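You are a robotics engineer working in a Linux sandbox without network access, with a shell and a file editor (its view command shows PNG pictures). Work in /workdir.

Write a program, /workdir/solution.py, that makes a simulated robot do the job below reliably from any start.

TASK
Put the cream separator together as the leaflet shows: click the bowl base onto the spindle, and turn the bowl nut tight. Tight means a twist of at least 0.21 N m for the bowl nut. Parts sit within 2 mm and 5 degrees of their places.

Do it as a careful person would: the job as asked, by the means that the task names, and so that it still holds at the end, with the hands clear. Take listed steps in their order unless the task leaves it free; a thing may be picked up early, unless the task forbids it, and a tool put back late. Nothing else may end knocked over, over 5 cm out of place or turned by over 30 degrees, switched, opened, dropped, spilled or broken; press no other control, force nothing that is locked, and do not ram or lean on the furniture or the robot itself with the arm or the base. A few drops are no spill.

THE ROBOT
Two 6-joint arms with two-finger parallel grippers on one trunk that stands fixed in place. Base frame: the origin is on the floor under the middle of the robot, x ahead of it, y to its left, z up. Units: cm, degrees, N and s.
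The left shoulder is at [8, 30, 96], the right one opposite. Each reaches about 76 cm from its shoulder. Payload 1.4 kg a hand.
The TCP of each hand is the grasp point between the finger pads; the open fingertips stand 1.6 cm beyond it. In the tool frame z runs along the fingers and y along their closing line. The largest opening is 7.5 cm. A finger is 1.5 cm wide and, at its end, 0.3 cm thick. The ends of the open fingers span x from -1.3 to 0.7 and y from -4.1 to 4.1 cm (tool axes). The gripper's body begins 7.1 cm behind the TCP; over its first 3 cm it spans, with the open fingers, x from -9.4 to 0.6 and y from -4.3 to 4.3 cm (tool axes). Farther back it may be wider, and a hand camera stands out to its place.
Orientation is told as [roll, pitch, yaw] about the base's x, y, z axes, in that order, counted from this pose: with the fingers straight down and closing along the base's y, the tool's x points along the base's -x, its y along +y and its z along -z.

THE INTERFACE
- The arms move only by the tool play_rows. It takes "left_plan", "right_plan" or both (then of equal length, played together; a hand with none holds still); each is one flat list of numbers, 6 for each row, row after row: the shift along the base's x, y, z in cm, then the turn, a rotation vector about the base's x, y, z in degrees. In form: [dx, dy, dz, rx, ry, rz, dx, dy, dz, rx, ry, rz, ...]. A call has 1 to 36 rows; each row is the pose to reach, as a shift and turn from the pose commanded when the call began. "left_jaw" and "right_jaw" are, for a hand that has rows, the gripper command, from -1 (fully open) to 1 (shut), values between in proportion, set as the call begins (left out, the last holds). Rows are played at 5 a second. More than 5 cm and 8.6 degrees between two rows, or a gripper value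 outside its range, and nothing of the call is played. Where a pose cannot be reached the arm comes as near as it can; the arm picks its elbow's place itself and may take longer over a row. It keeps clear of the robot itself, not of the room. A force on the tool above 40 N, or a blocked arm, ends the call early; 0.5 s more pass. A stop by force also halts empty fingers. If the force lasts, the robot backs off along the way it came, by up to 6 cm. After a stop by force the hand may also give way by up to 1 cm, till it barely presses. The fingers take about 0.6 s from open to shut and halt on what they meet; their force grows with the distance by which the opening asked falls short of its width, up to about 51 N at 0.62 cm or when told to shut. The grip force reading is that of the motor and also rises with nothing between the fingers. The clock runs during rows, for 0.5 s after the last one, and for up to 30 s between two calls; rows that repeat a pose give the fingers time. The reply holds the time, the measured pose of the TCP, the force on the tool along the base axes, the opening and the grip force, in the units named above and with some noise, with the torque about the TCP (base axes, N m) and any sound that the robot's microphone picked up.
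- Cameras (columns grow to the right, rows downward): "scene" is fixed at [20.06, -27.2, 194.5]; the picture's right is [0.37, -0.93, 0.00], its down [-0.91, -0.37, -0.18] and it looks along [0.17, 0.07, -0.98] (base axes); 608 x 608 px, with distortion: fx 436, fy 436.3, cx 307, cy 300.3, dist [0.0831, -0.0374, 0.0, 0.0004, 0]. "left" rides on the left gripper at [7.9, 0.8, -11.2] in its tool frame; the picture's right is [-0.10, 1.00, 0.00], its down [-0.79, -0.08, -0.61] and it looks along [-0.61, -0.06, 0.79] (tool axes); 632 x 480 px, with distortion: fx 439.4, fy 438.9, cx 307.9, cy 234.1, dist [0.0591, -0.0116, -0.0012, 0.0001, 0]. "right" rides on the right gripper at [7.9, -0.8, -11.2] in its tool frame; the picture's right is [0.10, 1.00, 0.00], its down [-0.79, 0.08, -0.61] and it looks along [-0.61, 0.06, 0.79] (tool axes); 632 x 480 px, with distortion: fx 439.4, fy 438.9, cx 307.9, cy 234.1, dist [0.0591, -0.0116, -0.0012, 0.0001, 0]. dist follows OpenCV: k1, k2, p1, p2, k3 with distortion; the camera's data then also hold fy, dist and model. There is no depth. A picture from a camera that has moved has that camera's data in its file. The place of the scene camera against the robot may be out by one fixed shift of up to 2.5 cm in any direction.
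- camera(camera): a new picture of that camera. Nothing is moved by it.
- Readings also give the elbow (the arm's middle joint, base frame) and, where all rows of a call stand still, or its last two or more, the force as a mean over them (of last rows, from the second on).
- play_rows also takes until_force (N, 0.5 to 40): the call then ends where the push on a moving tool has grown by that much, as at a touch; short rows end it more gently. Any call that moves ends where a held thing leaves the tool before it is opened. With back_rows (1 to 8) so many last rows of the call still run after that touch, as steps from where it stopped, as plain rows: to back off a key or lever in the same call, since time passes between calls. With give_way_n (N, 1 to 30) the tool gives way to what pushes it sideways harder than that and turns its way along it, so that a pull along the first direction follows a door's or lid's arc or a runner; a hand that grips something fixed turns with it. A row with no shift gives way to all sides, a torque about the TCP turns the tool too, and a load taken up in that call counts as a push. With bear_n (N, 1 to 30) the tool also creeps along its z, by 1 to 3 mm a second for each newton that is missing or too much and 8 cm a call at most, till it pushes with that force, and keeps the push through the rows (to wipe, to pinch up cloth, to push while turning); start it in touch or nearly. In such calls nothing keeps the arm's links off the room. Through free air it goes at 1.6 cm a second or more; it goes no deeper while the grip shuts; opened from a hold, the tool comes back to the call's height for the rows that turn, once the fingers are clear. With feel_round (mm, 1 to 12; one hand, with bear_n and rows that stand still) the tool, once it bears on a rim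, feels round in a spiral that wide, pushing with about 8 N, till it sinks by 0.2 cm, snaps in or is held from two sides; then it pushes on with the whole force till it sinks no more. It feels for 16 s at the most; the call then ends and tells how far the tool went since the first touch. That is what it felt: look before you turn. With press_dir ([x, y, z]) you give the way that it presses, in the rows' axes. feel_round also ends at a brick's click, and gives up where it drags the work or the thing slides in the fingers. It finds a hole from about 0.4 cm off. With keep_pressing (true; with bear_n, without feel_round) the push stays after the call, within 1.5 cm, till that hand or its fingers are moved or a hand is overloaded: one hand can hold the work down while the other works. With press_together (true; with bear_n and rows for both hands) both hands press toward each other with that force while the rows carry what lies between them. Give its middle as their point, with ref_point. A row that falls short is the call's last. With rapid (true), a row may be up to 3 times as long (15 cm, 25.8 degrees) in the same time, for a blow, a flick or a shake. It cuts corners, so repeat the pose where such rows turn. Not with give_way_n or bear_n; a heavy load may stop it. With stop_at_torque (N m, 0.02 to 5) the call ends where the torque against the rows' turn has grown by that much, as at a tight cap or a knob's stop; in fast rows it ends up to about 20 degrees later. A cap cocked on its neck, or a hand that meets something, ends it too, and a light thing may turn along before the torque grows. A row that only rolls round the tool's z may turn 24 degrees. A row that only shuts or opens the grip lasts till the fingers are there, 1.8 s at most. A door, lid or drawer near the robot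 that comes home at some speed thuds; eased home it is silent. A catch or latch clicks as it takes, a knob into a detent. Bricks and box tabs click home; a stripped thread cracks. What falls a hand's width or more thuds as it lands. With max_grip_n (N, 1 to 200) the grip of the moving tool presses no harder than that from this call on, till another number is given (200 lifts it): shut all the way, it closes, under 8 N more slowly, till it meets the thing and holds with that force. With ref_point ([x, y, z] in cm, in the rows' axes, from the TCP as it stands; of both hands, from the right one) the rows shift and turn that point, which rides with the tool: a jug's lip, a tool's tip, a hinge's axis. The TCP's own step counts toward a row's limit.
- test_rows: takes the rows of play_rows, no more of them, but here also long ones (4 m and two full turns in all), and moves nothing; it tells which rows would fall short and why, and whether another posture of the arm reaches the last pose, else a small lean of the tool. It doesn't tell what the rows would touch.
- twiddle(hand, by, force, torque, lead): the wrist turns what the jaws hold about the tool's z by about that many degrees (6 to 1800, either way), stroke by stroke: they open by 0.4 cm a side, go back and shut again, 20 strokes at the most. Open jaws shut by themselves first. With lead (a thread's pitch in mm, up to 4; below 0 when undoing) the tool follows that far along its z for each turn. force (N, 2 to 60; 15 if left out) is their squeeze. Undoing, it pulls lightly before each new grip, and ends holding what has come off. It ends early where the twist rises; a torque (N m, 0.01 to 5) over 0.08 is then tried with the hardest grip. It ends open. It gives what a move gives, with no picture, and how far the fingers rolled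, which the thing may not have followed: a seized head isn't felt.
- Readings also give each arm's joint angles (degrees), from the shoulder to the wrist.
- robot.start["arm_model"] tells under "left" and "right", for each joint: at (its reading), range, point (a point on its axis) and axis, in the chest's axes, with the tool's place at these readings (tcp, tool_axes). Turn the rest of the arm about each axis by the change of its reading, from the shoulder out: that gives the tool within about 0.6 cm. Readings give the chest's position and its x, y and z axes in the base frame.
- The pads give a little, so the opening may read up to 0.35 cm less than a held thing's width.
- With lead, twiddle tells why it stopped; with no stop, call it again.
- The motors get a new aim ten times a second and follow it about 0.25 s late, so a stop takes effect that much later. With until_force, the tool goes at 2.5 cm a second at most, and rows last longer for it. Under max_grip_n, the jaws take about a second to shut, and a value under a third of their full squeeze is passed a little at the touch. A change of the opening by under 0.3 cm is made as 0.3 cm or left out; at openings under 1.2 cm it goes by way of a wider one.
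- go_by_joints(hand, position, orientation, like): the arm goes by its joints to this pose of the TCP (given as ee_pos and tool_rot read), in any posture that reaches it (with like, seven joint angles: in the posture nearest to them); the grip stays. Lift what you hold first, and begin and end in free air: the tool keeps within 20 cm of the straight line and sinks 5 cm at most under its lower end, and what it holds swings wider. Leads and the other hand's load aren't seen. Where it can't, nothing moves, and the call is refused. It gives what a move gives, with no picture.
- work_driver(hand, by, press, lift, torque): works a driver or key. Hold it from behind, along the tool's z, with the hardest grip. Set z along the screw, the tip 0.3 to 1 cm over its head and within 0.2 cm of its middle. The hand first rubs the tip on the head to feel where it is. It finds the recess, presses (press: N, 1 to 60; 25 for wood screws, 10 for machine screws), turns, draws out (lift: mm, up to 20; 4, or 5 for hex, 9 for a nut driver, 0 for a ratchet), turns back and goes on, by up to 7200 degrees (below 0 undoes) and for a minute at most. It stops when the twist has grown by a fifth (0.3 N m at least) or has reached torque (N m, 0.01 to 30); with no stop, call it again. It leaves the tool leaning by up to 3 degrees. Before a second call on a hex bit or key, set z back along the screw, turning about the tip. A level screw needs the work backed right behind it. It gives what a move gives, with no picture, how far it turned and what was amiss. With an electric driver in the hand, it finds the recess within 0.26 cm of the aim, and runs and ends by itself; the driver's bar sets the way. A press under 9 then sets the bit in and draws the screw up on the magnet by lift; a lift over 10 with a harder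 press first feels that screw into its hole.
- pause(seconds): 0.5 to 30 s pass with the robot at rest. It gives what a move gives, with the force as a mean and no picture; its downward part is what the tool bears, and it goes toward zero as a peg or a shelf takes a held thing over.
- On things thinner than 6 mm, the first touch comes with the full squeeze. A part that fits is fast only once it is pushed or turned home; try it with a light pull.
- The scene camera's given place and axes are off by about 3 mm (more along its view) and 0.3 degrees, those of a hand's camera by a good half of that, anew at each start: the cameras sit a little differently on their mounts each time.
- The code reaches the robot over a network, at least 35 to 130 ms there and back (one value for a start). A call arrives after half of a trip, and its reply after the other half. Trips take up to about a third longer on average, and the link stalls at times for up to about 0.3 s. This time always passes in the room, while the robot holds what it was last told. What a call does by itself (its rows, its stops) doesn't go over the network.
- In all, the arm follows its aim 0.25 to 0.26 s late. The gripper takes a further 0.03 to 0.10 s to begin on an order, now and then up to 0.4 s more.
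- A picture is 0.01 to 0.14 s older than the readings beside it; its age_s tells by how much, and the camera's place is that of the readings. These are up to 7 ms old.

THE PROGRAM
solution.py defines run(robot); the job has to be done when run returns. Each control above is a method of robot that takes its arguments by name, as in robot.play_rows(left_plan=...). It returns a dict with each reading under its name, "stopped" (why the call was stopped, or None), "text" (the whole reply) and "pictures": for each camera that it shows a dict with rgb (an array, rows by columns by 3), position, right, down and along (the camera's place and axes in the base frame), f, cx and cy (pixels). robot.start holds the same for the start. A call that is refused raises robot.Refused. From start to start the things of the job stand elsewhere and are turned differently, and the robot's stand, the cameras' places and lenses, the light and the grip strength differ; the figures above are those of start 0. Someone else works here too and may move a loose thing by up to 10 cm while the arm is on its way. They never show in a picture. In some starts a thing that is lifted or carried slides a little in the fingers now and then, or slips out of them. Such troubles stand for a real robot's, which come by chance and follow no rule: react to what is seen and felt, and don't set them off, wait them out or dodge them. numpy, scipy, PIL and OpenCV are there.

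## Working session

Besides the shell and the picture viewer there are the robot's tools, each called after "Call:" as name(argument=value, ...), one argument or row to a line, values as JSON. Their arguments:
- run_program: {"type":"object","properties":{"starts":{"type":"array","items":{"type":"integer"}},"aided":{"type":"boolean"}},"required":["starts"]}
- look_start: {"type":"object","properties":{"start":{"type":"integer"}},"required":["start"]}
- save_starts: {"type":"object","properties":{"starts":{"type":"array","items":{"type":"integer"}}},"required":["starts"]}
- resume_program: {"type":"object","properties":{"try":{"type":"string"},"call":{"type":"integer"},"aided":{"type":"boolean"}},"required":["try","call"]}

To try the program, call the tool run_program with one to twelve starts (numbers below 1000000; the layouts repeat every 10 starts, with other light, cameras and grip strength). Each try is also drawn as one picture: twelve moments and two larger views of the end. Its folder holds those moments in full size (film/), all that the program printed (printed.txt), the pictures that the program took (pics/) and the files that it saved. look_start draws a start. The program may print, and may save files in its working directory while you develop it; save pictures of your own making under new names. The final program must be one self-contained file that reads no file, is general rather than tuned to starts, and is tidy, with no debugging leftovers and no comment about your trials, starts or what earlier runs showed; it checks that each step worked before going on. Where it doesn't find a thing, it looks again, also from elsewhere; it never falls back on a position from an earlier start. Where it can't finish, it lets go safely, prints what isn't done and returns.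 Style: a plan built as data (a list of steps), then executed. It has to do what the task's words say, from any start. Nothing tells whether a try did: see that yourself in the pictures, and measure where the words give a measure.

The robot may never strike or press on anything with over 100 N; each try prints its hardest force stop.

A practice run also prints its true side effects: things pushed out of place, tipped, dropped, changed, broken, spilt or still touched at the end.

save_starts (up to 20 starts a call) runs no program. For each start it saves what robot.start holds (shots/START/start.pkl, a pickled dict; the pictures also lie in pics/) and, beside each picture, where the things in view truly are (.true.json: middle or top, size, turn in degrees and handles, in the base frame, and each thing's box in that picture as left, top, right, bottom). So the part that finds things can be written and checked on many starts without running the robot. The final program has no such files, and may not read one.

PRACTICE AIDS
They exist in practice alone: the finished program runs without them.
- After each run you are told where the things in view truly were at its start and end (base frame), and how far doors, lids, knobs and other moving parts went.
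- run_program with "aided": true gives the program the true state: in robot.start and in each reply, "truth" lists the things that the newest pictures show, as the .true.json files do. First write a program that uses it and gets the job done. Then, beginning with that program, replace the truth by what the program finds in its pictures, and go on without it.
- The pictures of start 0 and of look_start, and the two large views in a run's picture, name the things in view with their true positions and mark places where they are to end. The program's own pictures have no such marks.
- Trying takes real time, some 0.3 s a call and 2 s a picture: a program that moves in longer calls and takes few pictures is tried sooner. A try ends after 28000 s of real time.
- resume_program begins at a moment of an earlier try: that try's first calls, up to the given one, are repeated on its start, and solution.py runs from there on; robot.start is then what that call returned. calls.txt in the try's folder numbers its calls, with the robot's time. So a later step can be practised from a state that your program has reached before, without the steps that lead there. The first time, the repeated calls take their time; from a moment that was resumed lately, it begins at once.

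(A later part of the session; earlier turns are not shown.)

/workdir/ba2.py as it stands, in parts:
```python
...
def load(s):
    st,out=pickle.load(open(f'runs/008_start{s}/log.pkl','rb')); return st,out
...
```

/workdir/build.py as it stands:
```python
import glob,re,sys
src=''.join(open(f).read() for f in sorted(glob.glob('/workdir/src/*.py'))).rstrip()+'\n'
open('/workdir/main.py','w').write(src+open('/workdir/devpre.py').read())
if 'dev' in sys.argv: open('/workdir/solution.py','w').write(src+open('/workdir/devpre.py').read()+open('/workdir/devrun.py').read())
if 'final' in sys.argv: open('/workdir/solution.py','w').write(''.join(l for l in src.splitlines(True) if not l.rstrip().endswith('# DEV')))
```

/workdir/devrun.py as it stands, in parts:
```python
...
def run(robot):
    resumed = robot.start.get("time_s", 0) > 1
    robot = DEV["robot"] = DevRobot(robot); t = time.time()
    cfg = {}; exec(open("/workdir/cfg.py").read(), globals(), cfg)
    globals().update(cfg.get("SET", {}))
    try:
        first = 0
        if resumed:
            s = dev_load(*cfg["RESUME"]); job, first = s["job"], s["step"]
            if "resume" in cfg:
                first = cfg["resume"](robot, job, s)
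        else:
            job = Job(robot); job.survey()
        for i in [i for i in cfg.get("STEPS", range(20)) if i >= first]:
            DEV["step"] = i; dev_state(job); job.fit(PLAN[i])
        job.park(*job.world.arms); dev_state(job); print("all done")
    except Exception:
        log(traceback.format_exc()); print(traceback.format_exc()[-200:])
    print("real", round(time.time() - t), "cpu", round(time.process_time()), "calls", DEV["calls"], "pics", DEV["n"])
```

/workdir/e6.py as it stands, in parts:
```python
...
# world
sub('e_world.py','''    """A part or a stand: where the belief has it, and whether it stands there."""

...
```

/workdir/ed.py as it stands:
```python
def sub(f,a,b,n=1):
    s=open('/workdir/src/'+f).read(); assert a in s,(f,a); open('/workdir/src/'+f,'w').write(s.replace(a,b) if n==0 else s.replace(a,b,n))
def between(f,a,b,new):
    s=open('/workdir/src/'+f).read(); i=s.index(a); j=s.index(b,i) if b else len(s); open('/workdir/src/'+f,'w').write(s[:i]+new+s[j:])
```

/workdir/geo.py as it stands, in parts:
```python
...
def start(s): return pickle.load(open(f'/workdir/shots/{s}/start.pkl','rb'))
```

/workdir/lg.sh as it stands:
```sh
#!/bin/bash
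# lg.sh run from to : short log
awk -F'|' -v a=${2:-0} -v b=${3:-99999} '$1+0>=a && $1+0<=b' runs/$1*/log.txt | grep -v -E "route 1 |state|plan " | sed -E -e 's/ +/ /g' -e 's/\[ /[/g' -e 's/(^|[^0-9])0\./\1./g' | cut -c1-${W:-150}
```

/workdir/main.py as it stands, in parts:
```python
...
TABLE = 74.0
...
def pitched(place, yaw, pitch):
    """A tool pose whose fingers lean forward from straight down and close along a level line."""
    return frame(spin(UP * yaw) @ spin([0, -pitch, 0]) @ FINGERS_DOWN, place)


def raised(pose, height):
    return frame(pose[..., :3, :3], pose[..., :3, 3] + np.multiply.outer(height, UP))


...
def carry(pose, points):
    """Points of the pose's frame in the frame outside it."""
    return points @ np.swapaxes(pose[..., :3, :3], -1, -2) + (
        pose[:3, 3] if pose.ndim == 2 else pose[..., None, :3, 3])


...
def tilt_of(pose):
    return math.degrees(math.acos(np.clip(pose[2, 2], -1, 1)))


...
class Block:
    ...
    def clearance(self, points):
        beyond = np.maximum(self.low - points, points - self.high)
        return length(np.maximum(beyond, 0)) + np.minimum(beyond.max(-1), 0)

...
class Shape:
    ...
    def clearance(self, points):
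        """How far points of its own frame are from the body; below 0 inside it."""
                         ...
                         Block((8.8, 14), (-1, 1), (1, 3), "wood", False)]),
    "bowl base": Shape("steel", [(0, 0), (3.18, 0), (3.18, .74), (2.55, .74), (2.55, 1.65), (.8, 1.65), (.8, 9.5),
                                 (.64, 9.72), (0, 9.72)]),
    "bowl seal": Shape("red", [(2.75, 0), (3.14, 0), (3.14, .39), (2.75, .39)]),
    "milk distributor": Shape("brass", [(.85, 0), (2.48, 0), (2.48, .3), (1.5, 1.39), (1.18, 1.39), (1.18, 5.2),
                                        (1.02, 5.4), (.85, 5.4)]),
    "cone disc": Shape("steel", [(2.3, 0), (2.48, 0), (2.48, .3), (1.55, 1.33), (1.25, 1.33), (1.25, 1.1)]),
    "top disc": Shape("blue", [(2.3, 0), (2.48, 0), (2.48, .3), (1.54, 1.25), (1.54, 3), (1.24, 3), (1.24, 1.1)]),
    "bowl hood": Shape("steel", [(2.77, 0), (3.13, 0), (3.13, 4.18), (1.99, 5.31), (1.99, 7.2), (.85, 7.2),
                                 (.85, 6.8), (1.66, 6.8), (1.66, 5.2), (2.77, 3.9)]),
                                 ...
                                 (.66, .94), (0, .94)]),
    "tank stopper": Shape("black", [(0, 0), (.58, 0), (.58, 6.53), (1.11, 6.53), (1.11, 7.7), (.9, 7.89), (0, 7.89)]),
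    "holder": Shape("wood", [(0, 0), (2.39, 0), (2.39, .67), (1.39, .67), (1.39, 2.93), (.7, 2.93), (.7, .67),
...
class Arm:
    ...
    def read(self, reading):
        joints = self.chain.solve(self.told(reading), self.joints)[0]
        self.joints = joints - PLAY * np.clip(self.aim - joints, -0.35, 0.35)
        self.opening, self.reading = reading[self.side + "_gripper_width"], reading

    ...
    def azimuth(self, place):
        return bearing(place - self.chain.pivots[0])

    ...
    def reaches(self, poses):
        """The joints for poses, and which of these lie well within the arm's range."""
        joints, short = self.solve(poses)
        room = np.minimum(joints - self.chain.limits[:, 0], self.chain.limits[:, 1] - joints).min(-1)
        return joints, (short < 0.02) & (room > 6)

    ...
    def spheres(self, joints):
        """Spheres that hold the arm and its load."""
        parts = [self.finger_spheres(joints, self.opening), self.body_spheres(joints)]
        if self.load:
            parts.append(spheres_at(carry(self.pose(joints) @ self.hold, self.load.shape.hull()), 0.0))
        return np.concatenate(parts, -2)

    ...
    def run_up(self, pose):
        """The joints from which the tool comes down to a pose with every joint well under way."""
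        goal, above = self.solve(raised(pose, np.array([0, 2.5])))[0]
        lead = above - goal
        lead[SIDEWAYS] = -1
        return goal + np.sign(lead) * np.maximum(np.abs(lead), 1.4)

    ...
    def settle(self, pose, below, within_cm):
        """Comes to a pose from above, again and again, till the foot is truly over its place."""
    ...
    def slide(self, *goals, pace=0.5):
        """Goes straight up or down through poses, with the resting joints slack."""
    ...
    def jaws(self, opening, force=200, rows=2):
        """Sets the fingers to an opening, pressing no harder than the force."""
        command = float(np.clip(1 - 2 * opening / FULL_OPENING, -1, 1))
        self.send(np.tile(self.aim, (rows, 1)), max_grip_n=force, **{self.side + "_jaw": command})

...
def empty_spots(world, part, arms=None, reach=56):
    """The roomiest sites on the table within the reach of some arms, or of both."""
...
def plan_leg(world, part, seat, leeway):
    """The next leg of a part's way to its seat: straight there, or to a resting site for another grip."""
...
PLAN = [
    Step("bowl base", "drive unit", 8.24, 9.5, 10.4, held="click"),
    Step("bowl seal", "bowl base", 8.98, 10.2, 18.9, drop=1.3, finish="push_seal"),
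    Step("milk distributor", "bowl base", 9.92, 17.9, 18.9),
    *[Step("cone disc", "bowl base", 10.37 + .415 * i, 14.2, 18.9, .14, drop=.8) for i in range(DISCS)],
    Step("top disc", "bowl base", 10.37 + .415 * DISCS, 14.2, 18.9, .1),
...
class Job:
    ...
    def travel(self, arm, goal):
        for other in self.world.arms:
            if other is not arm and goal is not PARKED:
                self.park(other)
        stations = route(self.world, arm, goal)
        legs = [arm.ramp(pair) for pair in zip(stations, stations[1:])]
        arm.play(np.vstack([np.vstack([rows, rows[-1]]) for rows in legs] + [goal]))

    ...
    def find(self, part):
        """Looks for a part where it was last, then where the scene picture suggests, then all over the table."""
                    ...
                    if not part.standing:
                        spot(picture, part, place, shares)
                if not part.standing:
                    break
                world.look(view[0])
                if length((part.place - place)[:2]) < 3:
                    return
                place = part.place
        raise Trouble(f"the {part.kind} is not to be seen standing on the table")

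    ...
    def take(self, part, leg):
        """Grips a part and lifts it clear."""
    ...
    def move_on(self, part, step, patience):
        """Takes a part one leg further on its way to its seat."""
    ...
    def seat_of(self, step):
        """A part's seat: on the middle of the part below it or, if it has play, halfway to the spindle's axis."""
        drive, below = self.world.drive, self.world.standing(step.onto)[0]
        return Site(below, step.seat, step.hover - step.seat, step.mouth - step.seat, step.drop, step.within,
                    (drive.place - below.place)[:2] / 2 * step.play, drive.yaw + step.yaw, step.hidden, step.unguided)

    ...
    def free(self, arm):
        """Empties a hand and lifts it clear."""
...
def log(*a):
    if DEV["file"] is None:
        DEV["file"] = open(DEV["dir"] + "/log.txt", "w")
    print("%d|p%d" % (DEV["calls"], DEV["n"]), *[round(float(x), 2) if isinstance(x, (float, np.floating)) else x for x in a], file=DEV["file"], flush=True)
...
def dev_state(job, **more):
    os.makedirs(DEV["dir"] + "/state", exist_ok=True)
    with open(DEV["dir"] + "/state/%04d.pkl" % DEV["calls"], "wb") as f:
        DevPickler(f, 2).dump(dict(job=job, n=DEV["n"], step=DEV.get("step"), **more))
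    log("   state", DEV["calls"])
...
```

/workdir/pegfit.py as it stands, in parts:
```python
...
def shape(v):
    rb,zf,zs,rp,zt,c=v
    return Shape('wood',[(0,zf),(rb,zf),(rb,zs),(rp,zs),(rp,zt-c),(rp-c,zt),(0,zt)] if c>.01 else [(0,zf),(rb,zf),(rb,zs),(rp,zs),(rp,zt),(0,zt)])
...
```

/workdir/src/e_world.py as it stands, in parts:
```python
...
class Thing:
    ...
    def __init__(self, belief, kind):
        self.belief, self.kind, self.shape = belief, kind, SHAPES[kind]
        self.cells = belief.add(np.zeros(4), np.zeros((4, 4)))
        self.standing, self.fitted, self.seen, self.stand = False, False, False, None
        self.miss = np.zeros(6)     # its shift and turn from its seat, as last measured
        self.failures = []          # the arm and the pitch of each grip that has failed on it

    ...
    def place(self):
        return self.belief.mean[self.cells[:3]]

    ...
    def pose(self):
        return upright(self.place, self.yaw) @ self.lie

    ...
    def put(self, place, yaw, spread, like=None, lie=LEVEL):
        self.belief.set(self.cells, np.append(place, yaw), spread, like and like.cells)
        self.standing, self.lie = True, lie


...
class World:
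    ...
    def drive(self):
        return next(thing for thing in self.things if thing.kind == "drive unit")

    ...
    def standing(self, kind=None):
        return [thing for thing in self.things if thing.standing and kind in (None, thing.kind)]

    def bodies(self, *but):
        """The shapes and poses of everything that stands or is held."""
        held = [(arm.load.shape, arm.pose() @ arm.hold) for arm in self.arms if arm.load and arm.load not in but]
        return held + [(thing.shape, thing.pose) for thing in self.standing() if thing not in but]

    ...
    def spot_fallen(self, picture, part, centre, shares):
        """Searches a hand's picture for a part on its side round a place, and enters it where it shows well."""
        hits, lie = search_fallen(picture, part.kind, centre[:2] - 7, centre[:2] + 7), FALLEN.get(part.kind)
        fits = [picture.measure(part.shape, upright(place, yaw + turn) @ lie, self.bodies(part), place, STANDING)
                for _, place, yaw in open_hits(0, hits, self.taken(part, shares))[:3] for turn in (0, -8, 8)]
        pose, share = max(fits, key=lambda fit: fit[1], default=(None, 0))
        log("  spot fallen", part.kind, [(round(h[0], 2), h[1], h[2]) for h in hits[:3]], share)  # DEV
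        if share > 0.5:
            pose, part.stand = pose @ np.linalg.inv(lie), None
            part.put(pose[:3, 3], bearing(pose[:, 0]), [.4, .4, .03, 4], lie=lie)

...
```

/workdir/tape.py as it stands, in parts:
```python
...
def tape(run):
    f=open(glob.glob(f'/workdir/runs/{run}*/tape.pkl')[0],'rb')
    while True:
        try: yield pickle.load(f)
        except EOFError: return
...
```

View /workdir/runs/029_start99/film.png

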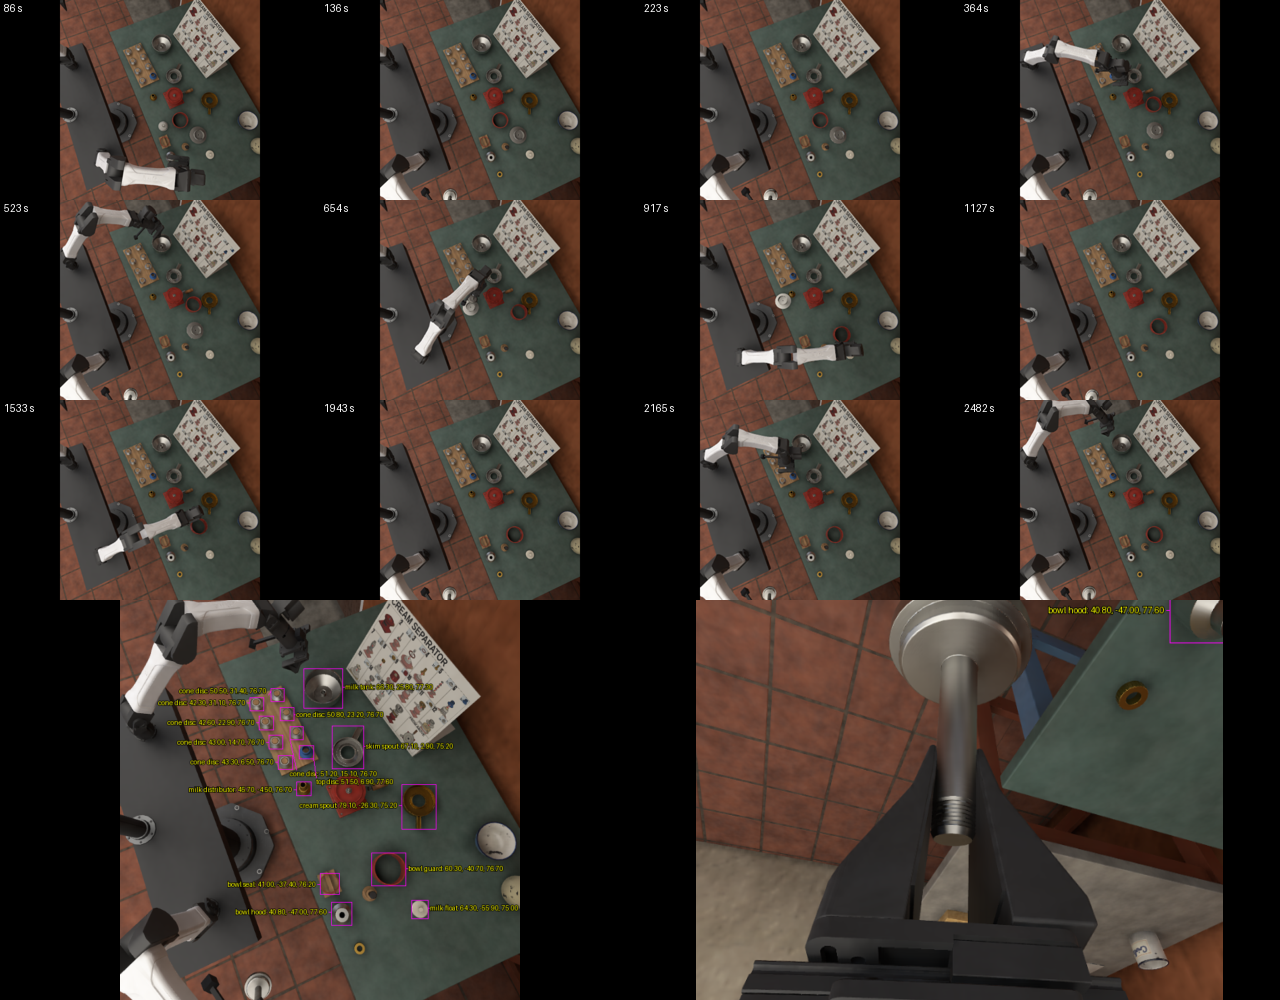

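```bash
cd /workdir && python3 - <<'E'
from ed import *
sub('e_world.py',"        if share > 0.5:\n            pose, part.stand","        if share > 0.56:\n            pose, part.stand")
s=open('devrun.py').read()
s=s.replace("""        for i in [i for i in cfg""","""        if "test" in cfg:
            cfg["test"](job)
        for i in [i for i in cfg""")
open('devrun.py','w').write(s)
E
cat > cfg.py <<'E'
STEPS=[]
def test(job):
    w=job.world; rng=np.random.default_rng(int(abs(w.drive.place[0])*1000))
    real=itertools.product
    for kind in ("bowl base","milk distributor","top disc","bowl hood","tank stopper"):
        step=replace([s for s in PLAN if s.kind==kind][0],onto="drive unit"); part=w.standing(kind)[0]
        try:
            leg=plan_leg(w,part,job.seat_of(step),15); arm=leg.arm
            job.take(part,leg)
            goal=None
            for site in empty_spots(w,part,[arm],46):
                for swing in rng.permutation([-50,-25,0,25,50]):
                    tool=pitched(site.place,arm.azimuth(site.place)+swing,-25); pose=tool@arm.hold
                    hull=carry(pose,part.shape.hull()); tool[:2,3]+=site.place[:2]-hull[:,:2].mean(0); tool[2,3]+=TABLE+1.5-hull[:,2].min()
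                    for up in range(6):
                        j,ok=arm.reaches(raised(tool,up)[None])
                        if goal is None and ok[0] and clearance(arm.spheres(j),w.bodies(part))[0]>1: goal=raised(tool,up)
            job.travel(arm,arm.run_up(goal)); arm.settle(goal,0,1.0)
            log("DROP",kind,(arm.pose()@arm.hold)[:3,3],tilt_of(arm.pose()@arm.hold))
            arm.jaws(7.5); part.put((arm.pose()@arm.hold)[:3,3],0,[3,3,3,10]); part.standing=False; arm.load=None
            arm.slide(raised(arm.pose(),9)); dev_state(job)
        except Exception:
            log("SETUP FAILED",traceback.format_exc()); print(kind,"setup failed")
            for a in w.arms: job.free(a)
            continue
        legs=0
        for attempt in range(5):
            try:
                if not (part.standing and part.seen):
                    itertools.product=lambda *a,**k: real(*a,**k) if a[0]!=range(-75,40,22) else []
                    job.find(part)
                if not part.fallen: break
                legs+=1; job.move_on(part,step,1)
            except Trouble as t:
                log("TROUBLE",t); print(kind,t)
                for a in w.arms: job.free(a)
                if "not to be seen standing" in str(t) or "no grip" in str(t): break
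        itertools.product=real
        log("RESULT",kind,part.standing,part.fallen,legs); print(kind,"standing",part.standing,"fallen",part.fallen,"legs",legs)
E
python3 - <<'E'
s=open('/workdir/cfg.py').read()
s=s.replace("lambda *a,**k: real(*a,**k) if a[0]!=range(-75,40,22) else []","lambda *a,**k: [] if isinstance(a[0],range) and a[0]==range(-75,40,22) else real(*a,**k)")
open('/workdir/cfg.py','w').write(s)
E
python3 build.py dev
```

```text
(no output)
```

Call:
run_program(
  starts=[92,94,97,98],
)

```text
start 92: the program ran to its end; ended at 461 s after 162 calls; force stops 0; side effects: none; picture: runs/030_start92/film.png
truly, at the start (base frame, cm): bowl seal middle [43.5, -38.0, 76.2], turned -90.0 degrees; milk distributor middle [48.2, -12.0, 76.7], turned -88.0 degrees; cone disc middle [42.5, 23.4, 76.7], turned -89.0 degrees; cone disc middle [42.7, 15.2, 76.7], turned -89.0 degrees; cone disc middle [42.9, 7.0, 76.7], turned -89.0 degrees; cone disc middle [43.1, -1.2, 76.7], turned -89.0 degrees; cone disc middle [50.7, 23.6, 76.7], turned -89.0 degrees; cone disc middle [50.9, 15.4, 76.7], turned -89.0 degrees; cone disc middle [51.1, 7.2, 76.7], turned -89.0 degrees; top disc middle [51.3, -1.0, 77.6], turned -89.0 degrees; bowl hood middle [43.2, -48.2, 77.6], turned -121.0 degrees; bowl guard middle [54.4, -28.1, 76.7], turned -98.0 degrees; skim spout middle [67.4, 6.5, 75.2], turned 73.0 degrees; cream spout middle [70.6, -29.3, 75.2], turned -73.0 degrees; float chamber middle [57.5, -41.5, 76.2], turned -90.0 degrees; milk float middle [54.0, -57.5, 75.0], turned -101.0 degrees
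truly, at the end (base frame, cm): bowl seal middle [43.4, -38.0, 76.2], turned -90.0 degrees; milk distributor middle [46.9, -33.5, 75.8], turned -132.0 degrees; cone disc middle [42.5, 23.4, 76.7], turned -89.0 degrees; cone disc middle [42.7, 15.2, 76.7], turned -89.0 degrees; cone disc middle [42.9, 7.0, 76.7], turned -89.0 degrees; cone disc middle [43.1, -1.2, 76.7], turned -89.0 degrees; cone disc middle [50.7, 23.6, 76.7], turned -89.0 degrees; cone disc middle [50.9, 15.4, 76.7], turned -89.0 degrees; cone disc middle [51.1, 7.2, 76.7], turned -89.0 degrees; top disc middle [51.3, -1.0, 77.6], turned -89.0 degrees; bowl hood middle [43.1, -48.2, 77.6], turned -120.0 degrees; bowl guard middle [55.2, -27.3, 76.7], turned -99.0 degrees; skim spout middle [67.4, 6.5, 75.2], turned 73.0 degrees; cream spout middle [70.6, -29.3, 75.2], turned -73.0 degrees; float chamber middle [57.5, -41.5, 76.2], turned -90.0 degrees; milk float middle [54.0, -57.5, 75.0], turned -101.0 degrees
bowl base standing True fallen False legs 0
milk distributor no grip takes the milk distributor to its place
milk distributor standing True fallen True legs 1
top disc setup failed
bowl hood setup failed
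tank stopper the holder is not where it was
tank stopper no grip takes the tank stopper to its place
tank stopper standing True fallen True legs 2
all done
real 548 cpu 168 calls 162 pics 50

start 94: the program ran to its end; ended at 415 s after 149 calls; force stops 0; side effects: sep feed on the floor; picture: runs/030_start94/film.png
truly, at the start (base frame, cm): bowl seal middle [42.9, -39.1, 76.2], turned -99.0 degrees; milk distributor middle [40.1, -19.0, 76.7], turned -84.0 degrees; cone disc middle [42.2, 23.8, 76.7], turned -89.0 degrees; cone disc middle [42.3, 15.6, 76.7], turned -89.0 degrees; cone disc middle [42.4, 7.4, 76.7], turned -89.0 degrees; cone disc middle [42.5, -0.8, 76.7], turned -89.0 degrees; cone disc middle [50.4, 23.9, 76.7], turned -89.0 degrees; cone disc middle [50.5, 15.7, 76.7], turned -89.0 degrees; cone disc middle [50.6, 7.5, 76.7], turned -89.0 degrees; top disc middle [50.7, -0.7, 77.6], turned -89.0 degrees; bowl hood middle [40.7, -49.3, 77.6], turned -90.0 degrees; bowl guard middle [54.0, -27.3, 76.7], turned -94.0 degrees; skim spout middle [65.0, 5.7, 75.2], turned 74.0 degrees; cream spout middle [73.3, -33.9, 75.2], turned -89.0 degrees; float chamber middle [54.0, -41.8, 76.2], turned -92.0 degrees; milk float middle [55.8, -52.3, 75.0], turned -105.0 degrees
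truly, at the end (base frame, cm): bowl seal middle [42.9, -39.1, 76.2], turned -99.0 degrees; milk distributor middle [-32.1, 13.6, 2.7], turned 43.0 degrees; cone disc middle [42.2, 23.8, 76.7], turned -89.0 degrees; cone disc middle [42.3, 15.6, 76.7], turned -89.0 degrees; cone disc middle [42.4, 7.4, 76.7], turned -89.0 degrees; cone disc middle [42.5, -0.8, 76.7], turned -89.0 degrees; cone disc middle [50.4, 23.9, 76.7], turned -89.0 degrees; cone disc middle [50.5, 15.7, 76.7], turned -89.0 degrees; cone disc middle [50.6, 7.5, 76.7], turned -89.0 degrees; top disc middle [50.7, -0.7, 77.6], turned -89.0 degrees; bowl hood middle [40.7, -49.3, 77.6], turned -90.0 degrees; bowl guard middle [54.0, -27.3, 76.7], turned -94.0 degrees; skim spout middle [65.0, 5.7, 75.2], turned 74.0 degrees; cream spout middle [73.3, -33.9, 75.2], turned -89.0 degrees; float chamber middle [54.0, -41.8, 76.2], turned -92.0 degrees; milk float middle [55.8, -52.3, 75.0], turned -105.0 degrees
bowl base standing True fallen False legs 0
milk distributor the hand does not come to rest over its place
milk distributor there is no free way for the arm
milk distributor there is no free way for the arm
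milk distributor there is no free way for the arm
milk distributor there is no free way for the arm
milk distributor standing False fallen False legs 1
top disc setup failed
bowl hood setup failed
tank stopper setup failed
travel
    stations = route(self.world, arm, goal)
  File "solution.py", line 1700, in route
    raise Trouble("there is no free way for the arm")
<run_path>.Trouble: there is no free way for the arm

real 504 cpu 134 calls 149 pics 29

start 97: the program ran to its end; ended at 443 s after 191 calls; force stops 0; side effects: none; picture: runs/030_start97/film.png
truly, at the start (base frame, cm): bowl seal middle [44.6, -38.9, 76.2], turned -80.0 degrees; milk distributor middle [48.7, -18.2, 76.7], turned -85.0 degrees; cone disc middle [42.4, 31.0, 76.7], turned -89.0 degrees; cone disc middle [42.6, 22.8, 76.7], turned -89.0 degrees; cone disc middle [42.7, 14.6, 76.7], turned -89.0 degrees; cone disc middle [42.9, 6.4, 76.7], turned -89.0 degrees; cone disc middle [50.6, 31.1, 76.7], turned -89.0 degrees; cone disc middle [50.8, 22.9, 76.7], turned -89.0 degrees; cone disc middle [50.9, 14.7, 76.7], turned -89.0 degrees; top disc middle [51.1, 6.6, 77.6], turned -89.0 degrees; bowl hood middle [45.0, -49.4, 77.6], turned -84.0 degrees; bowl guard middle [56.1, -29.3, 76.7], turned -91.0 degrees; skim spout middle [67.2, 3.1, 75.2], turned 40.0 degrees; cream spout middle [73.5, -30.5, 75.2], turned -73.0 degrees; float chamber middle [57.5, -43.0, 76.2], turned -91.0 degrees; milk float middle [55.8, -53.4, 75.0], turned -88.0 degrees
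truly, at the end (base frame, cm): bowl seal middle [44.6, -38.9, 76.2], turned -80.0 degrees; milk distributor middle [43.4, -20.7, 76.7], turned 156.0 degrees; cone disc middle [42.4, 31.0, 76.7], turned -89.0 degrees; cone disc middle [42.5, 22.8, 76.7], turned -89.0 degrees; cone disc middle [42.7, 14.6, 76.7], turned -89.0 degrees; cone disc middle [42.8, 6.4, 76.7], turned -89.0 degrees; cone disc middle [50.6, 31.2, 76.7], turned -89.0 degrees; cone disc middle [50.7, 23.0, 76.7], turned -89.0 degrees; cone disc middle [50.9, 14.8, 76.7], turned -89.0 degrees; top disc middle [51.0, 6.6, 77.6], turned -89.0 degrees; bowl hood middle [44.9, -49.1, 77.6], turned -84.0 degrees; bowl guard middle [56.1, -29.3, 76.7], turned -91.0 degrees; skim spout middle [67.2, 3.1, 75.2], turned 40.0 degrees; cream spout middle [73.5, -30.5, 75.2], turned -73.0 degrees; float chamber middle [57.5, -43.0, 76.2], turned -91.0 degrees; milk float middle [55.8, -53.4, 75.0], turned -88.0 degrees
bowl base standing True fallen False legs 0
milk distributor standing True fallen False legs 2
top disc setup failed
bowl hood setup failed
tank stopper setup failed
all done
real 489 cpu 105 calls 191 pics 54

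start 98: the program ran to its end; ended at 351 s after 157 calls; force stops 0; side effects: none; picture: runs/030_start98/film.png
truly, at the start (base frame, cm): bowl seal middle [44.1, -37.6, 76.2], turned -79.0 degrees; milk distributor middle [46.7, -17.5, 76.7], turned -94.0 degrees; cone disc middle [44.0, 28.4, 76.7], turned -91.0 degrees; cone disc middle [43.9, 20.2, 76.7], turned -91.0 degrees; cone disc middle [43.7, 12.0, 76.7], turned -91.0 degrees; cone disc middle [43.5, 3.8, 76.7], turned -91.0 degrees; cone disc middle [52.2, 28.2, 76.7], turned -91.0 degrees; cone disc middle [52.1, 20.0, 76.7], turned -91.0 degrees; cone disc middle [51.9, 11.8, 76.7], turned -91.0 degrees; top disc middle [51.7, 3.6, 77.6], turned -91.0 degrees; bowl hood middle [41.0, -49.1, 77.6], turned -95.0 degrees; bowl guard middle [55.2, -27.5, 76.7], turned -92.0 degrees; skim spout middle [64.9, 4.5, 75.2], turned 70.0 degrees; cream spout middle [73.8, -26.9, 75.2], turned -79.0 degrees; float chamber middle [59.7, -42.6, 76.2], turned -92.0 degrees; milk float middle [52.1, -57.1, 75.0], turned -112.0 degrees
truly, at the end (base frame, cm): bowl seal middle [44.1, -37.6, 76.2], turned -79.0 degrees; milk distributor middle [46.7, -17.5, 76.7], turned -94.0 degrees; cone disc middle [44.0, 28.4, 76.7], turned -91.0 degrees; cone disc middle [43.9, 20.2, 76.7], turned -91.0 degrees; cone disc middle [43.7, 12.0, 76.7], turned -91.0 degrees; cone disc middle [43.5, 3.8, 76.7], turned -91.0 degrees; cone disc middle [52.2, 28.2, 76.7], turned -91.0 degrees; cone disc middle [52.1, 20.0, 76.7], turned -91.0 degrees; cone disc middle [51.9, 11.8, 76.7], turned -91.0 degrees; top disc middle [51.7, 3.6, 77.6], turned -95.0 degrees; bowl hood middle [41.5, -49.3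, 77.6], turned -126.0 degrees; bowl guard middle [55.2, -27.5, 76.7], turned -92.0 degrees; skim spout middle [69.8, 7.7, 75.2], turned 68.0 degrees; cream spout middle [73.8, -26.9, 75.2], turned -79.0 degrees; float chamber middle [59.7, -42.6, 76.2], turned -92.0 degrees; milk float middle [52.1, -57.1, 75.0], turned -112.0 degrees
bowl base setup failed
milk distributor setup failed
top disc setup failed
bowl hood setup failed
tank stopper setup failed
all done
real 400 cpu 69 calls 157 pics 37
```

```bash
cd /workdir; for s in 92 94; do echo == $s; grep -E "DROP|RESULT|TROUBLE|SETUP|LEG|spot|FIND|STOPPED|HEARD|shut|lowered|Error|Trouble:|  load" runs/030_start$s/log.txt | sed -E -e 's/ +/ /g' -e 's/\[ /[/g' -e 's/array//g' | cut -c1-190 | head -64; done
```

```text
== 92
31|p12 shut [-0.17 0.04 -0.27] 1.5 50.5
33|p13 load 0.67 moved [-0.09 -0.01 -0.06 0.03 -0.61 -0.01] tilt 0.64 opening 1.5
35|p13 DROP bowl base [38.91 -24.07 77.51] 53.33
37|p13 FIND bowl base [38.72 -24.02 77.44] True
39|p14 spot bowl base [38.72 -24.02 77.44] [38.05 -23.19 74. ] 0.76
40|p15 RESULT bowl base True False 0
47|p16 shut [-0.09 0.06 -0.13] 2.26 45.9
49|p17 load 0.89 moved [0.02 0.01 -0.01 -0.09 0.48 0.07] tilt 1.07 opening 2.26
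51|p17 DROP milk distributor [43.55 -28.4 77.58] 65.04
53|p17 FIND milk distributor [43.18 -28.43 77.75] True
55|p18 spot milk distributor [43.18 -28.43 77.75] [45.61 -32.76 74. ] 0.18
55|p18 spot fallen milk distributor [(0.65, ([47.33, -34.33, 74. ]), 320), (0.33, ([45.33, -31.98, 74. ]), 130), (0.29, ([49.05, -31.76, 74. ]), 10)] 0.76
56|p19 FIND milk distributor [47.4 -34.33 74. ] True
58|p20 spot milk distributor [47.39 -34.33 74. ] False 0
58|p20 spot fallen milk distributor [(0.58, ([47.25, -34.29, 74. ]), 320), (0.29, ([46.62, -31.67, 74. ]), 80), (0.29, ([40.32, -38.45, 74. ]), 180)] 0.76
59|p21 TROUBLE no grip takes the milk distributor to its place
59|p21 RESULT milk distributor True True 1
66|p22 shut [0.01 0.03 -0.06] 3.03 47.3
68|p23 load 0.87 moved [0.02 0.01 -0.02 -0.12 -0.48 0.1 ] tilt 0.25 opening 3.03
68|p23 SETUP FAILED Traceback (most recent call last):
TypeError: 'NoneType' object is not subscriptable
72|p24 load 0.8 moved [0.01 -0. -0.02 0.01 0.03 -0.01] tilt 0.25 opening 3.03
74|p25 load 0.84 moved [-0. 0. 0.02 -0.01 0.27 0.01] tilt 0.34 opening 3.03
78|p26 load 0.83 moved [0.01 -0.01 -0.02 0.05 -0.19 -0.04] tilt 0.27 opening 3.03
80|p27 load 0.86 moved [-0.01 0. 0.02 -0.01 0.06 0.01] tilt 0.26 opening 3.03
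82|p28 load 0.85 moved [0.01 0.01 0.01 -0.14 0.4 0.12] tilt 0.38 opening 3.03
82|p28 lowered [0.04 0.08 0.08] 0.38 [0.3, 0.4, 1.7]
93|p29 shut [-0.13 0.02 -0.13] 6.22 47.1
95|p30 load 0.92 moved [0.09 0. -0.01 -0.04 -0.3 0.03] tilt 0.99 opening 6.22
95|p30 SETUP FAILED Traceback (most recent call last):
TypeError: 'NoneType' object is not subscriptable
100|p31 load 0.86 moved [-0. 0. 0.01 0.01 -0.04 -0.01] tilt 0.38 opening 6.22
102|p32 load 0.89 moved [-0.01 0.01 0. -0.04 -0.09 0.03] tilt 0.27 opening 6.22
102|p32 lowered [-0.13 0. 0.06] 0.27 [-0.6, -0.7, 0.4]
114|p34 shut [0. 0.01 -0.07] 2.07 47.2
116|p35 load 0.91 moved [0.1 0. -0.1 0.06 0.99 -0.08] tilt 1.81 opening 2.07
119|p35 DROP tank stopper [39.62 -18.75 75.83] 75.89
121|p35 FIND tank stopper [39.6 -18.72 75.85] True
123|p36 spot tank stopper [39.6 -18.72 75.85] False 0
123|p36 spot fallen tank stopper [(0.49, ([41.35, -12.53, 74. ]), 80), (0.37, ([39.15, -20.13, 74. ]), 250), (0.32, ([40.57, -17.58, 74. ]), 250)] 0.83
124|p37 FIND tank stopper [41.53 -12.52 74. ] True
126|p38 spot tank stopper [41.52 -12.52 74. ] False 0
126|p38 spot fallen tank stopper [(0.53, ([41.73, -12.53, 74. ]), 70), (0.53, ([39.13, -19.59, 74. ]), 250), (0.26, ([37.75, -17.15, 74. ]), 220)] 0.94
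127|p39 FIND tank stopper [39.27 -19.94 74. ] True
129|p40 spot tank stopper [39.27 -19.94 74. ] False 0
129|p40 spot fallen tank stopper [(0.48, ([41.67, -12.53, 74. ]), 70), (0.38, ([39.22, -19.88, 74. ]), 250)] 0.85
132|p41 FIND tank stopper [68.47 -44.58 74.67] True
134|p42 spot tank stopper [41.55 -12.56 74. ] [68.43 -44.57 74.67] 0.11
134|p42 spot fallen tank stopper [] 0
134|p42 FIND tank stopper [40.95 -13.42 74. ] True
136|p43 spot tank stopper [41.55 -12.56 74. ] False 0
136|p43 spot fallen tank stopper [(0.53, ([39. , -19.81, 74. ]), 250), (0.53, ([41.34, -12.55, 74. ]), 80)] 0.79
137|p44 LEG tank stopper right -15 0 swing 48.51 43.15 to [68.56 -44.62 74.67] elbow 70.25 22.0
146|p46 shut [-0.14 0.21 -0.02] 2.12 49.0
148|p47 load 0.74 moved [0.17 -0.22 -0.09 0.57 0.68 -1.66] tilt 86.13 opening 2.11
151|p48 load 0.75 moved [-0.04 0.1 0.1 -0.22 -0.51 0.6 ] tilt 0.54 opening 2.09
151|p48 TROUBLE the holder is not where it was
155|p49 load 0.73 moved [0.15 0.08 -0.27 -0.17 1.55 0.52] tilt 86.72 opening 2.07
157|p50 load 0.76 moved [-0.03 0.03 0.09 -0.08 -0.87 0.23] tilt 84.85 opening 2.07
157|p50 lowered [0.05 0.15 0.16] 84.85 [0.0, 1.0, 2.4]
161|p50 TROUBLE no grip takes the tank stopper to its place
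161|p50 RESULT tank stopper True True 2
== 94
31|p12 shut [-0.13 0.01 -0.24] 1.5 51.3
33|p13 load 0.64 moved [0.06 0.02 -0.11 -0.12 0.11 0.05] tilt 1.46 opening 1.5
35|p13 DROP bowl base [40.53 -26.08 77.49] 54.12
37|p13 FIND bowl base [40.22 -25.83 77.66] True
39|p14 spot bowl base [40.22 -25.83 77.66] [39.73 -25.11 74. ] 0.61
40|p15 RESULT bowl base True False 0
51|p17 shut [-0.16 -0.02 -0.24] 2.24 47.8
53|p18 load 0.84 moved [0.03 0.01 0. -0.03 0.23 0.01] tilt 0.72 opening 2.24
55|p18 DROP milk distributor [41.87 -15.84 77.24] 64.29
57|p18 FIND milk distributor [41.71 -15.97 77. ] True
59|p19 spot milk distributor [41.71 -15.97 77. ] False 0
59|p19 spot fallen milk distributor [(0.59, ([42.06, -9.01, 74. ]), 80), (0.32, ([41.84, -12.08, 74. ]), 270), (0.32, ([44.75, -10.36, 74. ]), 30)] 0.69
60|p20 FIND milk distributor [42.04 -9.18 73.99] True
62|p21 spot milk distributor [42.06 -9.18 73.99] False 0
62|p21 spot fallen milk distributor [(0.53, ([42.06, -9.39, 74. ]), 80), (0.27, ([43.26, -11.6 , 74. ]), 330), (0.27, ([39.66, -13.12, 74. ]), 210)] 0.72
63|p22 LEG milk distributor left 35 0 swing -54.43 80.62 to [42.38 36. 74. ] elbow 67.03 108.8
72|p23 shut [-0.11 -0.04 -0.28] 2.28 48.0
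74|p24 load 0.84 moved [0.13 -0.03 -0.06 0.15 0.44 0.41] tilt 103.98 opening 2.28
85|p24 spot milk tank [64.05 27.32 74. ] False 0
85|p24 spot cone disc [42.09 23.63 76.1 ] False 0
85|p24 spot cone disc [42.17 7.28 76.1 ] [47.37 7.99 76.1 ] 0.37
85|p24 spot cone disc [50.28 23.7 76.1 ] False 0
85|p24 spot cone disc [42.13 15.45 76.1 ] [47.37 7.97 76.1 ] 0.44
85|p24 spot cone disc [50.38 7.34 76.09] [50.57 6.05 74. ] 0.35
85|p24 spot cone disc [50.32 15.5 76.1 ] [47.36 7.96 76.1 ] 0.46
85|p24 spot skim spout [63.75 3.21 74.01] False 0
85|p25 load 0.81 moved [0.06 0.01 -0.03 -0.02 0.4 -0.04] tilt 12.92 opening 2.28
95|p25 spot milk tank [64.05 27.32 74. ] False 0
95|p25 spot cone disc [42.09 23.63 76.1 ] False 0
95|p25 spot cone disc [42.17 7.28 76.1 ] [30.38 7.8 74. ] 0.2
95|p25 spot cone disc [50.28 23.7 76.1 ] [61.9 18.16 74. ] 0.33
95|p25 spot cone disc [42.13 15.45 76.1 ] [30.46 7.83 74. ] 0.18
95|p25 spot cone disc [50.38 7.34 76.09] [48.57 8.74 74. ] 0.35
95|p25 spot cone disc [50.32 15.5 76.1 ] [61.91 18.16 74. ] 0.34
95|p26 load 0.81 moved [-0. 0.01 -0. -0.04 -0. -0.11] tilt 10.38 opening 2.28
105|p26 spot milk tank [64.05 27.32 74. ] False 0
105|p26 spot cone disc [42.09 23.63 76.1 ] False 0
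105|p26 spot cone disc [42.17 7.28 76.1 ] [48.07 8.02 74. ] 0.35
105|p26 spot cone disc [50.28 23.7 76.1 ] [62.2 17.08 74. ] 0.32
105|p26 spot cone disc [42.13 15.45 76.1 ] [57.97 18.12 76.1 ] 0.4
105|p26 spot cone disc [50.38 7.34 76.09] [62.21 17.06 74. ] 0.33
105|p26 spot cone disc [50.32 15.5 76.1 ] [62.22 17.05 74. ] 0.33
105|p26 spot skim spout [63.75 3.21 74.01] False 0
105|p27 load 0.81 moved [-0.02 0.01 0.01 -0.02 -0.06 -0.05] tilt 11.48 opening 2.28
115|p27 spot milk tank [64.05 27.32 74. ] False 0
115|p27 spot cone disc [42.09 23.63 76.1 ] False 0
115|p27 spot cone disc [42.17 7.28 76.1 ] [47.97 9.04 74. ] 0.36
115|p27 spot cone disc [50.28 23.7 76.1 ] [61.74 18.13 74. ] 0.35
115|p27 spot cone disc [42.13 15.45 76.1 ] [38.44 3.92 74. ] 0.19
115|p27 spot cone disc [50.38 7.34 76.09] [57.8 18.81 76.1 ] 0.35
115|p27 spot cone disc [50.32 15.5 76.1 ] [61.75 18.16 74. ] 0.36
115|p28 load 0.81 moved [0.04 0. -0.02 -0. 0.17 -0. ] tilt 10.45 opening 2.28
125|p28 spot milk tank [64.05 27.32 74. ] False 0
125|p28 spot cone disc [42.09 23.63 76.1 ] False 0
125|p28 spot cone disc [42.17 7.28 76.1 ] [48.33 8.31 74. ] 0.32
125|p28 spot cone disc [50.28 23.7 76.1 ] [62.8 17.06 74. ] 0.31
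125|p28 spot cone disc [42.13 15.45 76.1 ] False 0
125|p28 spot cone disc [50.38 7.34 76.09] [62.77 17.1 74. ] 0.31
125|p28 spot cone disc [50.32 15.5 76.1 ] [62.84 17.03 74. ] 0.27
125|p28 spot skim spout [63.75 3.21 74.01] False 0
125|p29 load 0.83 moved [-0.02 0. 0.01 -0.01 -0.08 -0.04] tilt 11.18 opening 2.28
125|p29 TROUBLE the hand does not come to rest over its place
131|p29 HEARD ['heard: thud']
132|p29 FIND milk distributor [26.86 22.84 76.49] True
```

```bash
cd /workdir && W=170 ./lg.sh 030_start94 74 134 | grep -v -E "spot " | head -50; echo; grep -E "DROP|RESULT|TROUBLE|LEG|STOPPED|HEARD|shut|lowered|aim|circled" runs/030_start97/log.txt | sed -E -e 's/ +/ /g' -e 's/\[ /[/g' | cut -c1-150 | sed -n 5,32p; cat src/a_geometry.py | sed -n 1,40p
```

```text
74|p23 nudged bowl guard [.05 -.36 . -. -. . ] .52 .89
74|p24 look left jump [-.03 -.1 -.02 .16 .06 -.08] guar89 base78 disc75 stan71 cham55 unit43
74|p24 load .84 moved [.13 -.03 -.06 .15 .44 .41] tilt 103.98 opening 2.28
74|p24 route 4 -1.67
77|p24 settle [-13.3 -13.66 1.62] err [-1. -1. -1. 1. -1. 1.] bias [. . . . . .]
78|p24 settle [-15.05 -12.2 3.06] err [-1. -1. -1. 1. -1. 1.] bias [-.8 -.8 -.8 .8 -.8 .8]
79|p24 settle [-13.21 -13.63 2.38] err [-1. -1. -1. 1. -1. 1.] bias [-1.4 -1.4 -1.4 1.4 -1.4 1.4]
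80|p24 settle [-14.96 -12.09 3.64] err [-1. -1. -1. 1. -1. 1.] bias [-1.6 -1.6 -1.6 1.8 -1.8 1.8]
81|p24 settle [-13.16 -13.61 2.6 ] err [-1. -1. -1. 1. -1. 1.] bias [-1.6 -1.6 -1.6 2.15 -2.15 2.15]
82|p24 settle [-14.92 -12.13 3.72] err [-1. -1. -1. 1. -1. 1.] bias [-1.6 -1.6 -1.6 2.5 -2.5 2.5]
83|p24 settle [-13.13 -13.58 2.61] err [-1. -1. -1. 1. -1. 1.] bias [-1.6 -1.6 -1.6 2.85 -2.85 2.85]
84|p24 settle [-14.88 -12.14 3.8 ] err [-1. -1. -1. 1. -1. 1.] bias [-1.6 -1.6 -1.6 3.2 -3.2 3.2]
85|p24 again .07 .07
85|p24 picture not matched top6 tank1 disc0 peg0 disc8 peg6 disc2 peg15 disc0 peg0 disc11 peg12 disc35 peg21 disc14 peg6 skim5
85|p25 look left jump [. . . . . .] top0 tank0 disc0 peg0 disc0 peg0 disc0 peg0 disc0 peg0 disc0 peg0 disc0 peg0 disc0 peg0 skim0
85|p25 load .81 moved [.06 .01 -.03 -.02 .4 -.04] tilt 12.92 opening 2.28
85|p25 aim 0 19.25
87|p25 settle [-15.16 -12.15 3.67] err [-1. -1. -1. 1. -1. 1.] bias [-1.6 -1.6 -1.6 3.55 -3.55 3.55]
88|p25 settle [-13.74 -13.67 3.83] err [-1. -1. -1. 1. -1. 1.] bias [-1.6 -1.6 -1.6 4.35 -4. 4. ]
89|p25 settle [-15.14 -12.23 3.79] err [-1. -1. -1. 1. -1. 1.] bias [-1.6 -1.6 -1.6 4.95 -4. 4. ]
90|p25 settle [-13.74 -13.66 3.82] err [-1. -1. -1. 1. -1. 1.] bias [-1.6 -1.6 -1.6 5. -4. 4. ]
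91|p25 settle [-15.15 -12.24 3.76] err [-1. -1. -1. 1. -1. 1.] bias [-1.6 -1.6 -1.6 5. -4. 4. ]
92|p25 settle [-13.75 -13.66 3.79] err [-1. -1. -1. 1. -1. 1.] bias [-1.6 -1.6 -1.6 5. -4. 4. ]
93|p25 settle [-15.15 -12.22 3.74] err [-1. -1. -1. 1. -1. 1.] bias [-1.6 -1.6 -1.6 5. -4. 4. ]
94|p25 settle [-13.74 -13.65 3.81] err [-1. -1. -1. 1. -1. 1.] bias [-1.6 -1.6 -1.6 5. -4. 4. ]
95|p25 again .07 .07
95|p25 picture not matched top0 tank1 disc0 peg0 disc12 peg13 disc4 peg0 disc0 peg0 disc10 peg4 disc29 peg32 disc9 peg0 skim7
95|p26 look left jump [. . . . -. .] top0 tank0 disc0 peg0 disc0 peg0 disc0 peg0 disc0 peg0 disc0 peg0 disc0 peg0 disc0 peg0 skim0
95|p26 load .81 moved [-. .01 -. -.04 -. -.11] tilt 10.38 opening 2.28
95|p26 aim 1 19.41
97|p26 settle [-13.75 -13.67 3.82] err [-1. -1. -1. 1. -1. 1.] bias [-1.6 -1.6 -1.6 5. -4. 4. ]
98|p26 settle [-15.16 -12.25 3.75] err [-1. -1. -1. 1. -1. 1.] bias [-1.6 -1.6 -1.6 5. -4. 4. ]
99|p26 settle [-13.75 -13.67 3.82] err [-1. -1. -1. 1. -1. 1.] bias [-1.6 -1.6 -1.6 5. -4. 4. ]
100|p26 settle [-15.16 -12.23 3.76] err [-1. -1. -1. 1. -1. 1.] bias [-1.6 -1.6 -1.6 5. -4. 4. ]
101|p26 settle [-13.75 -13.67 3.81] err [-1. -1. -1. 1. -1. 1.] bias [-1.6 -1.6 -1.6 5. -4. 4. ]
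102|p26 settle [-15.16 -12.24 3.74] err [-1. -1. -1. 1. -1. 1.] bias [-1.6 -1.6 -1.6 5. -4. 4. ]
103|p26 settle [-13.75 -13.67 3.81] err [-1. -1. -1. 1. -1. 1.] bias [-1.6 -1.6 -1.6 5. -4. 4. ]
104|p26 settle [-15.15 -12.23 3.78] err [-1. -1. -1. 1. -1. 1.] bias [-1.6 -1.6 -1.6 5. -4. 4. ]
105|p26 again .05 .07
105|p26 picture not matched top0 tank1 disc0 peg0 disc0 peg0 disc5 peg0 disc10 peg12 disc19 peg3 disc24 peg25 disc0 peg0 skim3
105|p27 look left jump [. . . -. . .] top0 tank0 disc0 peg0 disc0 peg0 disc0 peg0 disc0 peg0 disc0 peg0 disc0 peg0 disc0 peg0 skim0
105|p27 load .81 moved [-.02 .01 .01 -.02 -.06 -.05] tilt 11.48 opening 2.28
105|p27 aim 2 19.49
107|p27 settle [-15.14 -12.25 3.78] err [-1. -1. -1. 1. -1. 1.] bias [-1.6 -1.6 -1.6 5. -4. 4. ]
108|p27 settle [-13.73 -13.67 3.83] err [-1. -1. -1. 1. -1. 1.] bias [-1.6 -1.6 -1.6 5. -4. 4. ]
109|p27 settle [-15.13 -12.24 3.79] err [-1. -1. -1. 1. -1. 1.] bias [-1.6 -1.6 -1.6 5. -4. 4. ]
110|p27 settle [-13.75 -13.67 3.78] err [-1. -1. -1. 1. -1. 1.] bias [-1.6 -1.6 -1.6 5. -4. 4. ]
111|p27 settle [-15.15 -12.24 3.76] err [-1. -1. -1. 1. -1. 1.] bias [-1.6 -1.6 -1.6 5. -4. 4. ]
112|p27 settle [-13.74 -13.67 3.81] err [-1. -1. -1. 1. -1. 1.] bias [-1.6 -1.6 -1.6 5. -4. 4. ]
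113|p27 settle [-15.15 -12.25 3.76] err [-1. -1. -1. 1. -1. 1.] bias [-1.6 -1.6 -1.6 5. -4. 4. ]

47|p16 aim 0 0.19
49|p17 aim 1 0.12
52|p17 shut [-0.09 0.16 0.07] 2.24 51.9
56|p18 DROP milk distributor [42.56 -21.87 79.58] 64.71
64|p22 LEG milk distributor right 25 0 swing 43.78 94.25 to [43.35 -12. 74. ] elbow 103.07 90.09
68|p23 aim 0 0.21
72|p24 aim 1 0.14
75|p24 shut [0.01 0.03 -0.08] 2.26 53.0
80|p26 aim 0 0.08
82|p27 lowered [0.06 -0.04 0.02] 104.13 [-0.2, -0.4, 0.9]
87|p29 LEG milk distributor right 40 0 swing -85.61 74.99 to [43.35 -20. 74. ] elbow 90.26 107.84
91|p30 aim 0 0.22
95|p31 aim 1 0.1
98|p31 shut [-0.14 0.01 -0.17] 2.26 53.8
103|p33 aim 0 0.17
105|p34 lowered [-0. 0.14 0.29] 23.91 [-0.5, 0.2, 2.4]
110|p36 RESULT milk distributor True False 2
114|p37 aim 0 0.26
117|p38 aim 1 0.1
120|p38 shut [-0.01 0.12 -0.12] 2.98 54.4
126|p40 aim 0 0.22
131|p41 aim 1 0.1
137|p43 aim 0 0.08
141|p45 lowered [-0.01 0.07 0.09] 0.24 [0.0, 0.5, 0.9]
149|p46 aim 0 0.07
152|p46 shut [-0.14 -0. -0.18] 6.15 51.9
159|p48 aim 0 0.22
161|p49 lowered [-0.24 0.2 0.01] 0.02 [0.5, 0.3, 0.1]
"""Puts the cream separator together.

The parts are found in the scene picture and measured in the hands' pictures by their outlines.
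The same pictures teach a filter how far each arm's readings are off. Units: cm, degrees, N.
"""
import itertools
import math
from contextlib import suppress
from dataclasses import dataclass, replace

import cv2
import numpy as np
from scipy.spatial.transform import Rotation

TABLE = 74.0
UP = np.array([0.0, 0.0, 1.0])
LEVEL = np.eye(4)
FINGERS_DOWN = np.diag([-1.0, 1.0, -1.0])
HANDS = ("right", "left")


class Trouble(Exception):
    """A step that did not work."""


# ---------------------------------------------------------------- geometry

def spin(vector):
    """The rotation matrices of rotation vectors in degrees."""
    x, y, z = np.moveaxis(np.radians(np.asarray(vector, float)), -1, 0)
    angle = np.sqrt(x * x + y * y + z * z)[..., None, None] + 1e-12
    zero = np.zeros_like(x)
    cross = np.stack([zero, -z, y, z, zero, -x, -y, x, zero], -1).reshape(x.shape + (3, 3)) / angle
    return np.eye(3) + np.sin(angle) * cross + (1 - np.cos(angle)) * (cross @ cross)


def frame(axes, place):
    """Poses as 4 x 4 matrices."""
    axes, place = np.asarray(axes, float), np.asarray(place, float)
    pose = np.zeros(np.broadcast_shapes(axes.shape[:-2], place.shape[:-1]) + (4, 4))
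```

```bash
cd /workdir && cat tape.py; python3 - <<'E'
from tape import tape
for n,name,kw,r in tape('030_start94'):
    if n in (74,75,76,77,78): print(n,name,r.get('left_joint angles'),r.get('left_ee_pos'),len(kw.get('left_plan',[]))//6)
E
python3 - <<'E'
import pickle
s=pickle.load(open('/workdir/shots/0/start.pkl','rb')); print(s['arm_model']['left']['at'],s['arm_model']['left']['axis'],s['left_joint angles'])
E
```

```text
import pickle,glob,sys
def tape(run):
    f=open(glob.glob(f'/workdir/runs/{run}*/tape.pkl')[0],'rb')
    while True:
        try: yield pickle.load(f)
        except EOFError: return
if __name__=='__main__':
    for n,name,kw,r in tape(sys.argv[1]):
        if str(n) in sys.argv[2:]: print(n,name,{k:(len(v)//6 if isinstance(v,list) and 'plan' in k else v) for k,v in kw.items()},r['stopped'],'\n'.join(l for l in r['text'].splitlines() if not l.startswith(('left','chest'))))
74 camera None None 0
75 play_rows [-30.7, 49.4, 0.0, 78.2, 77.4, 48.3, 48.9] [43.02, 36.23, 88.22] 36
76 play_rows [-30.9, 53.7, 0.0, 80.4, 71.5, 48.1, 48.9] [42.88, 36.26, 84.29] 5
77 play_rows [-29.0, 56.9, 0.0, 81.6, 68.4, 49.3, 50.1] [42.5, 34.85, 81.46] 8
78 play_rows [-29.8, 56.1, 0.0, 81.3, 68.6, 48.3, 50.9] [42.94, 35.45, 82.22] 10
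[0.36, 4.67, 0.0, 88.05, 87.11, 89.79, -0.28] [[0.0, 0.0, -1.0], [0.0063, 1.0, 0.0], [0.0, 0.0, 0.0], [0.0063, 1.0, 0.0], [0.0063, 1.0, 0.0], [1.0, -0.0063, 0.0031], [-0.003, 0.0037, 1.0]] [0.4, 4.7, 0.0, 88.1, 87.1, 89.8, -0.3]
```

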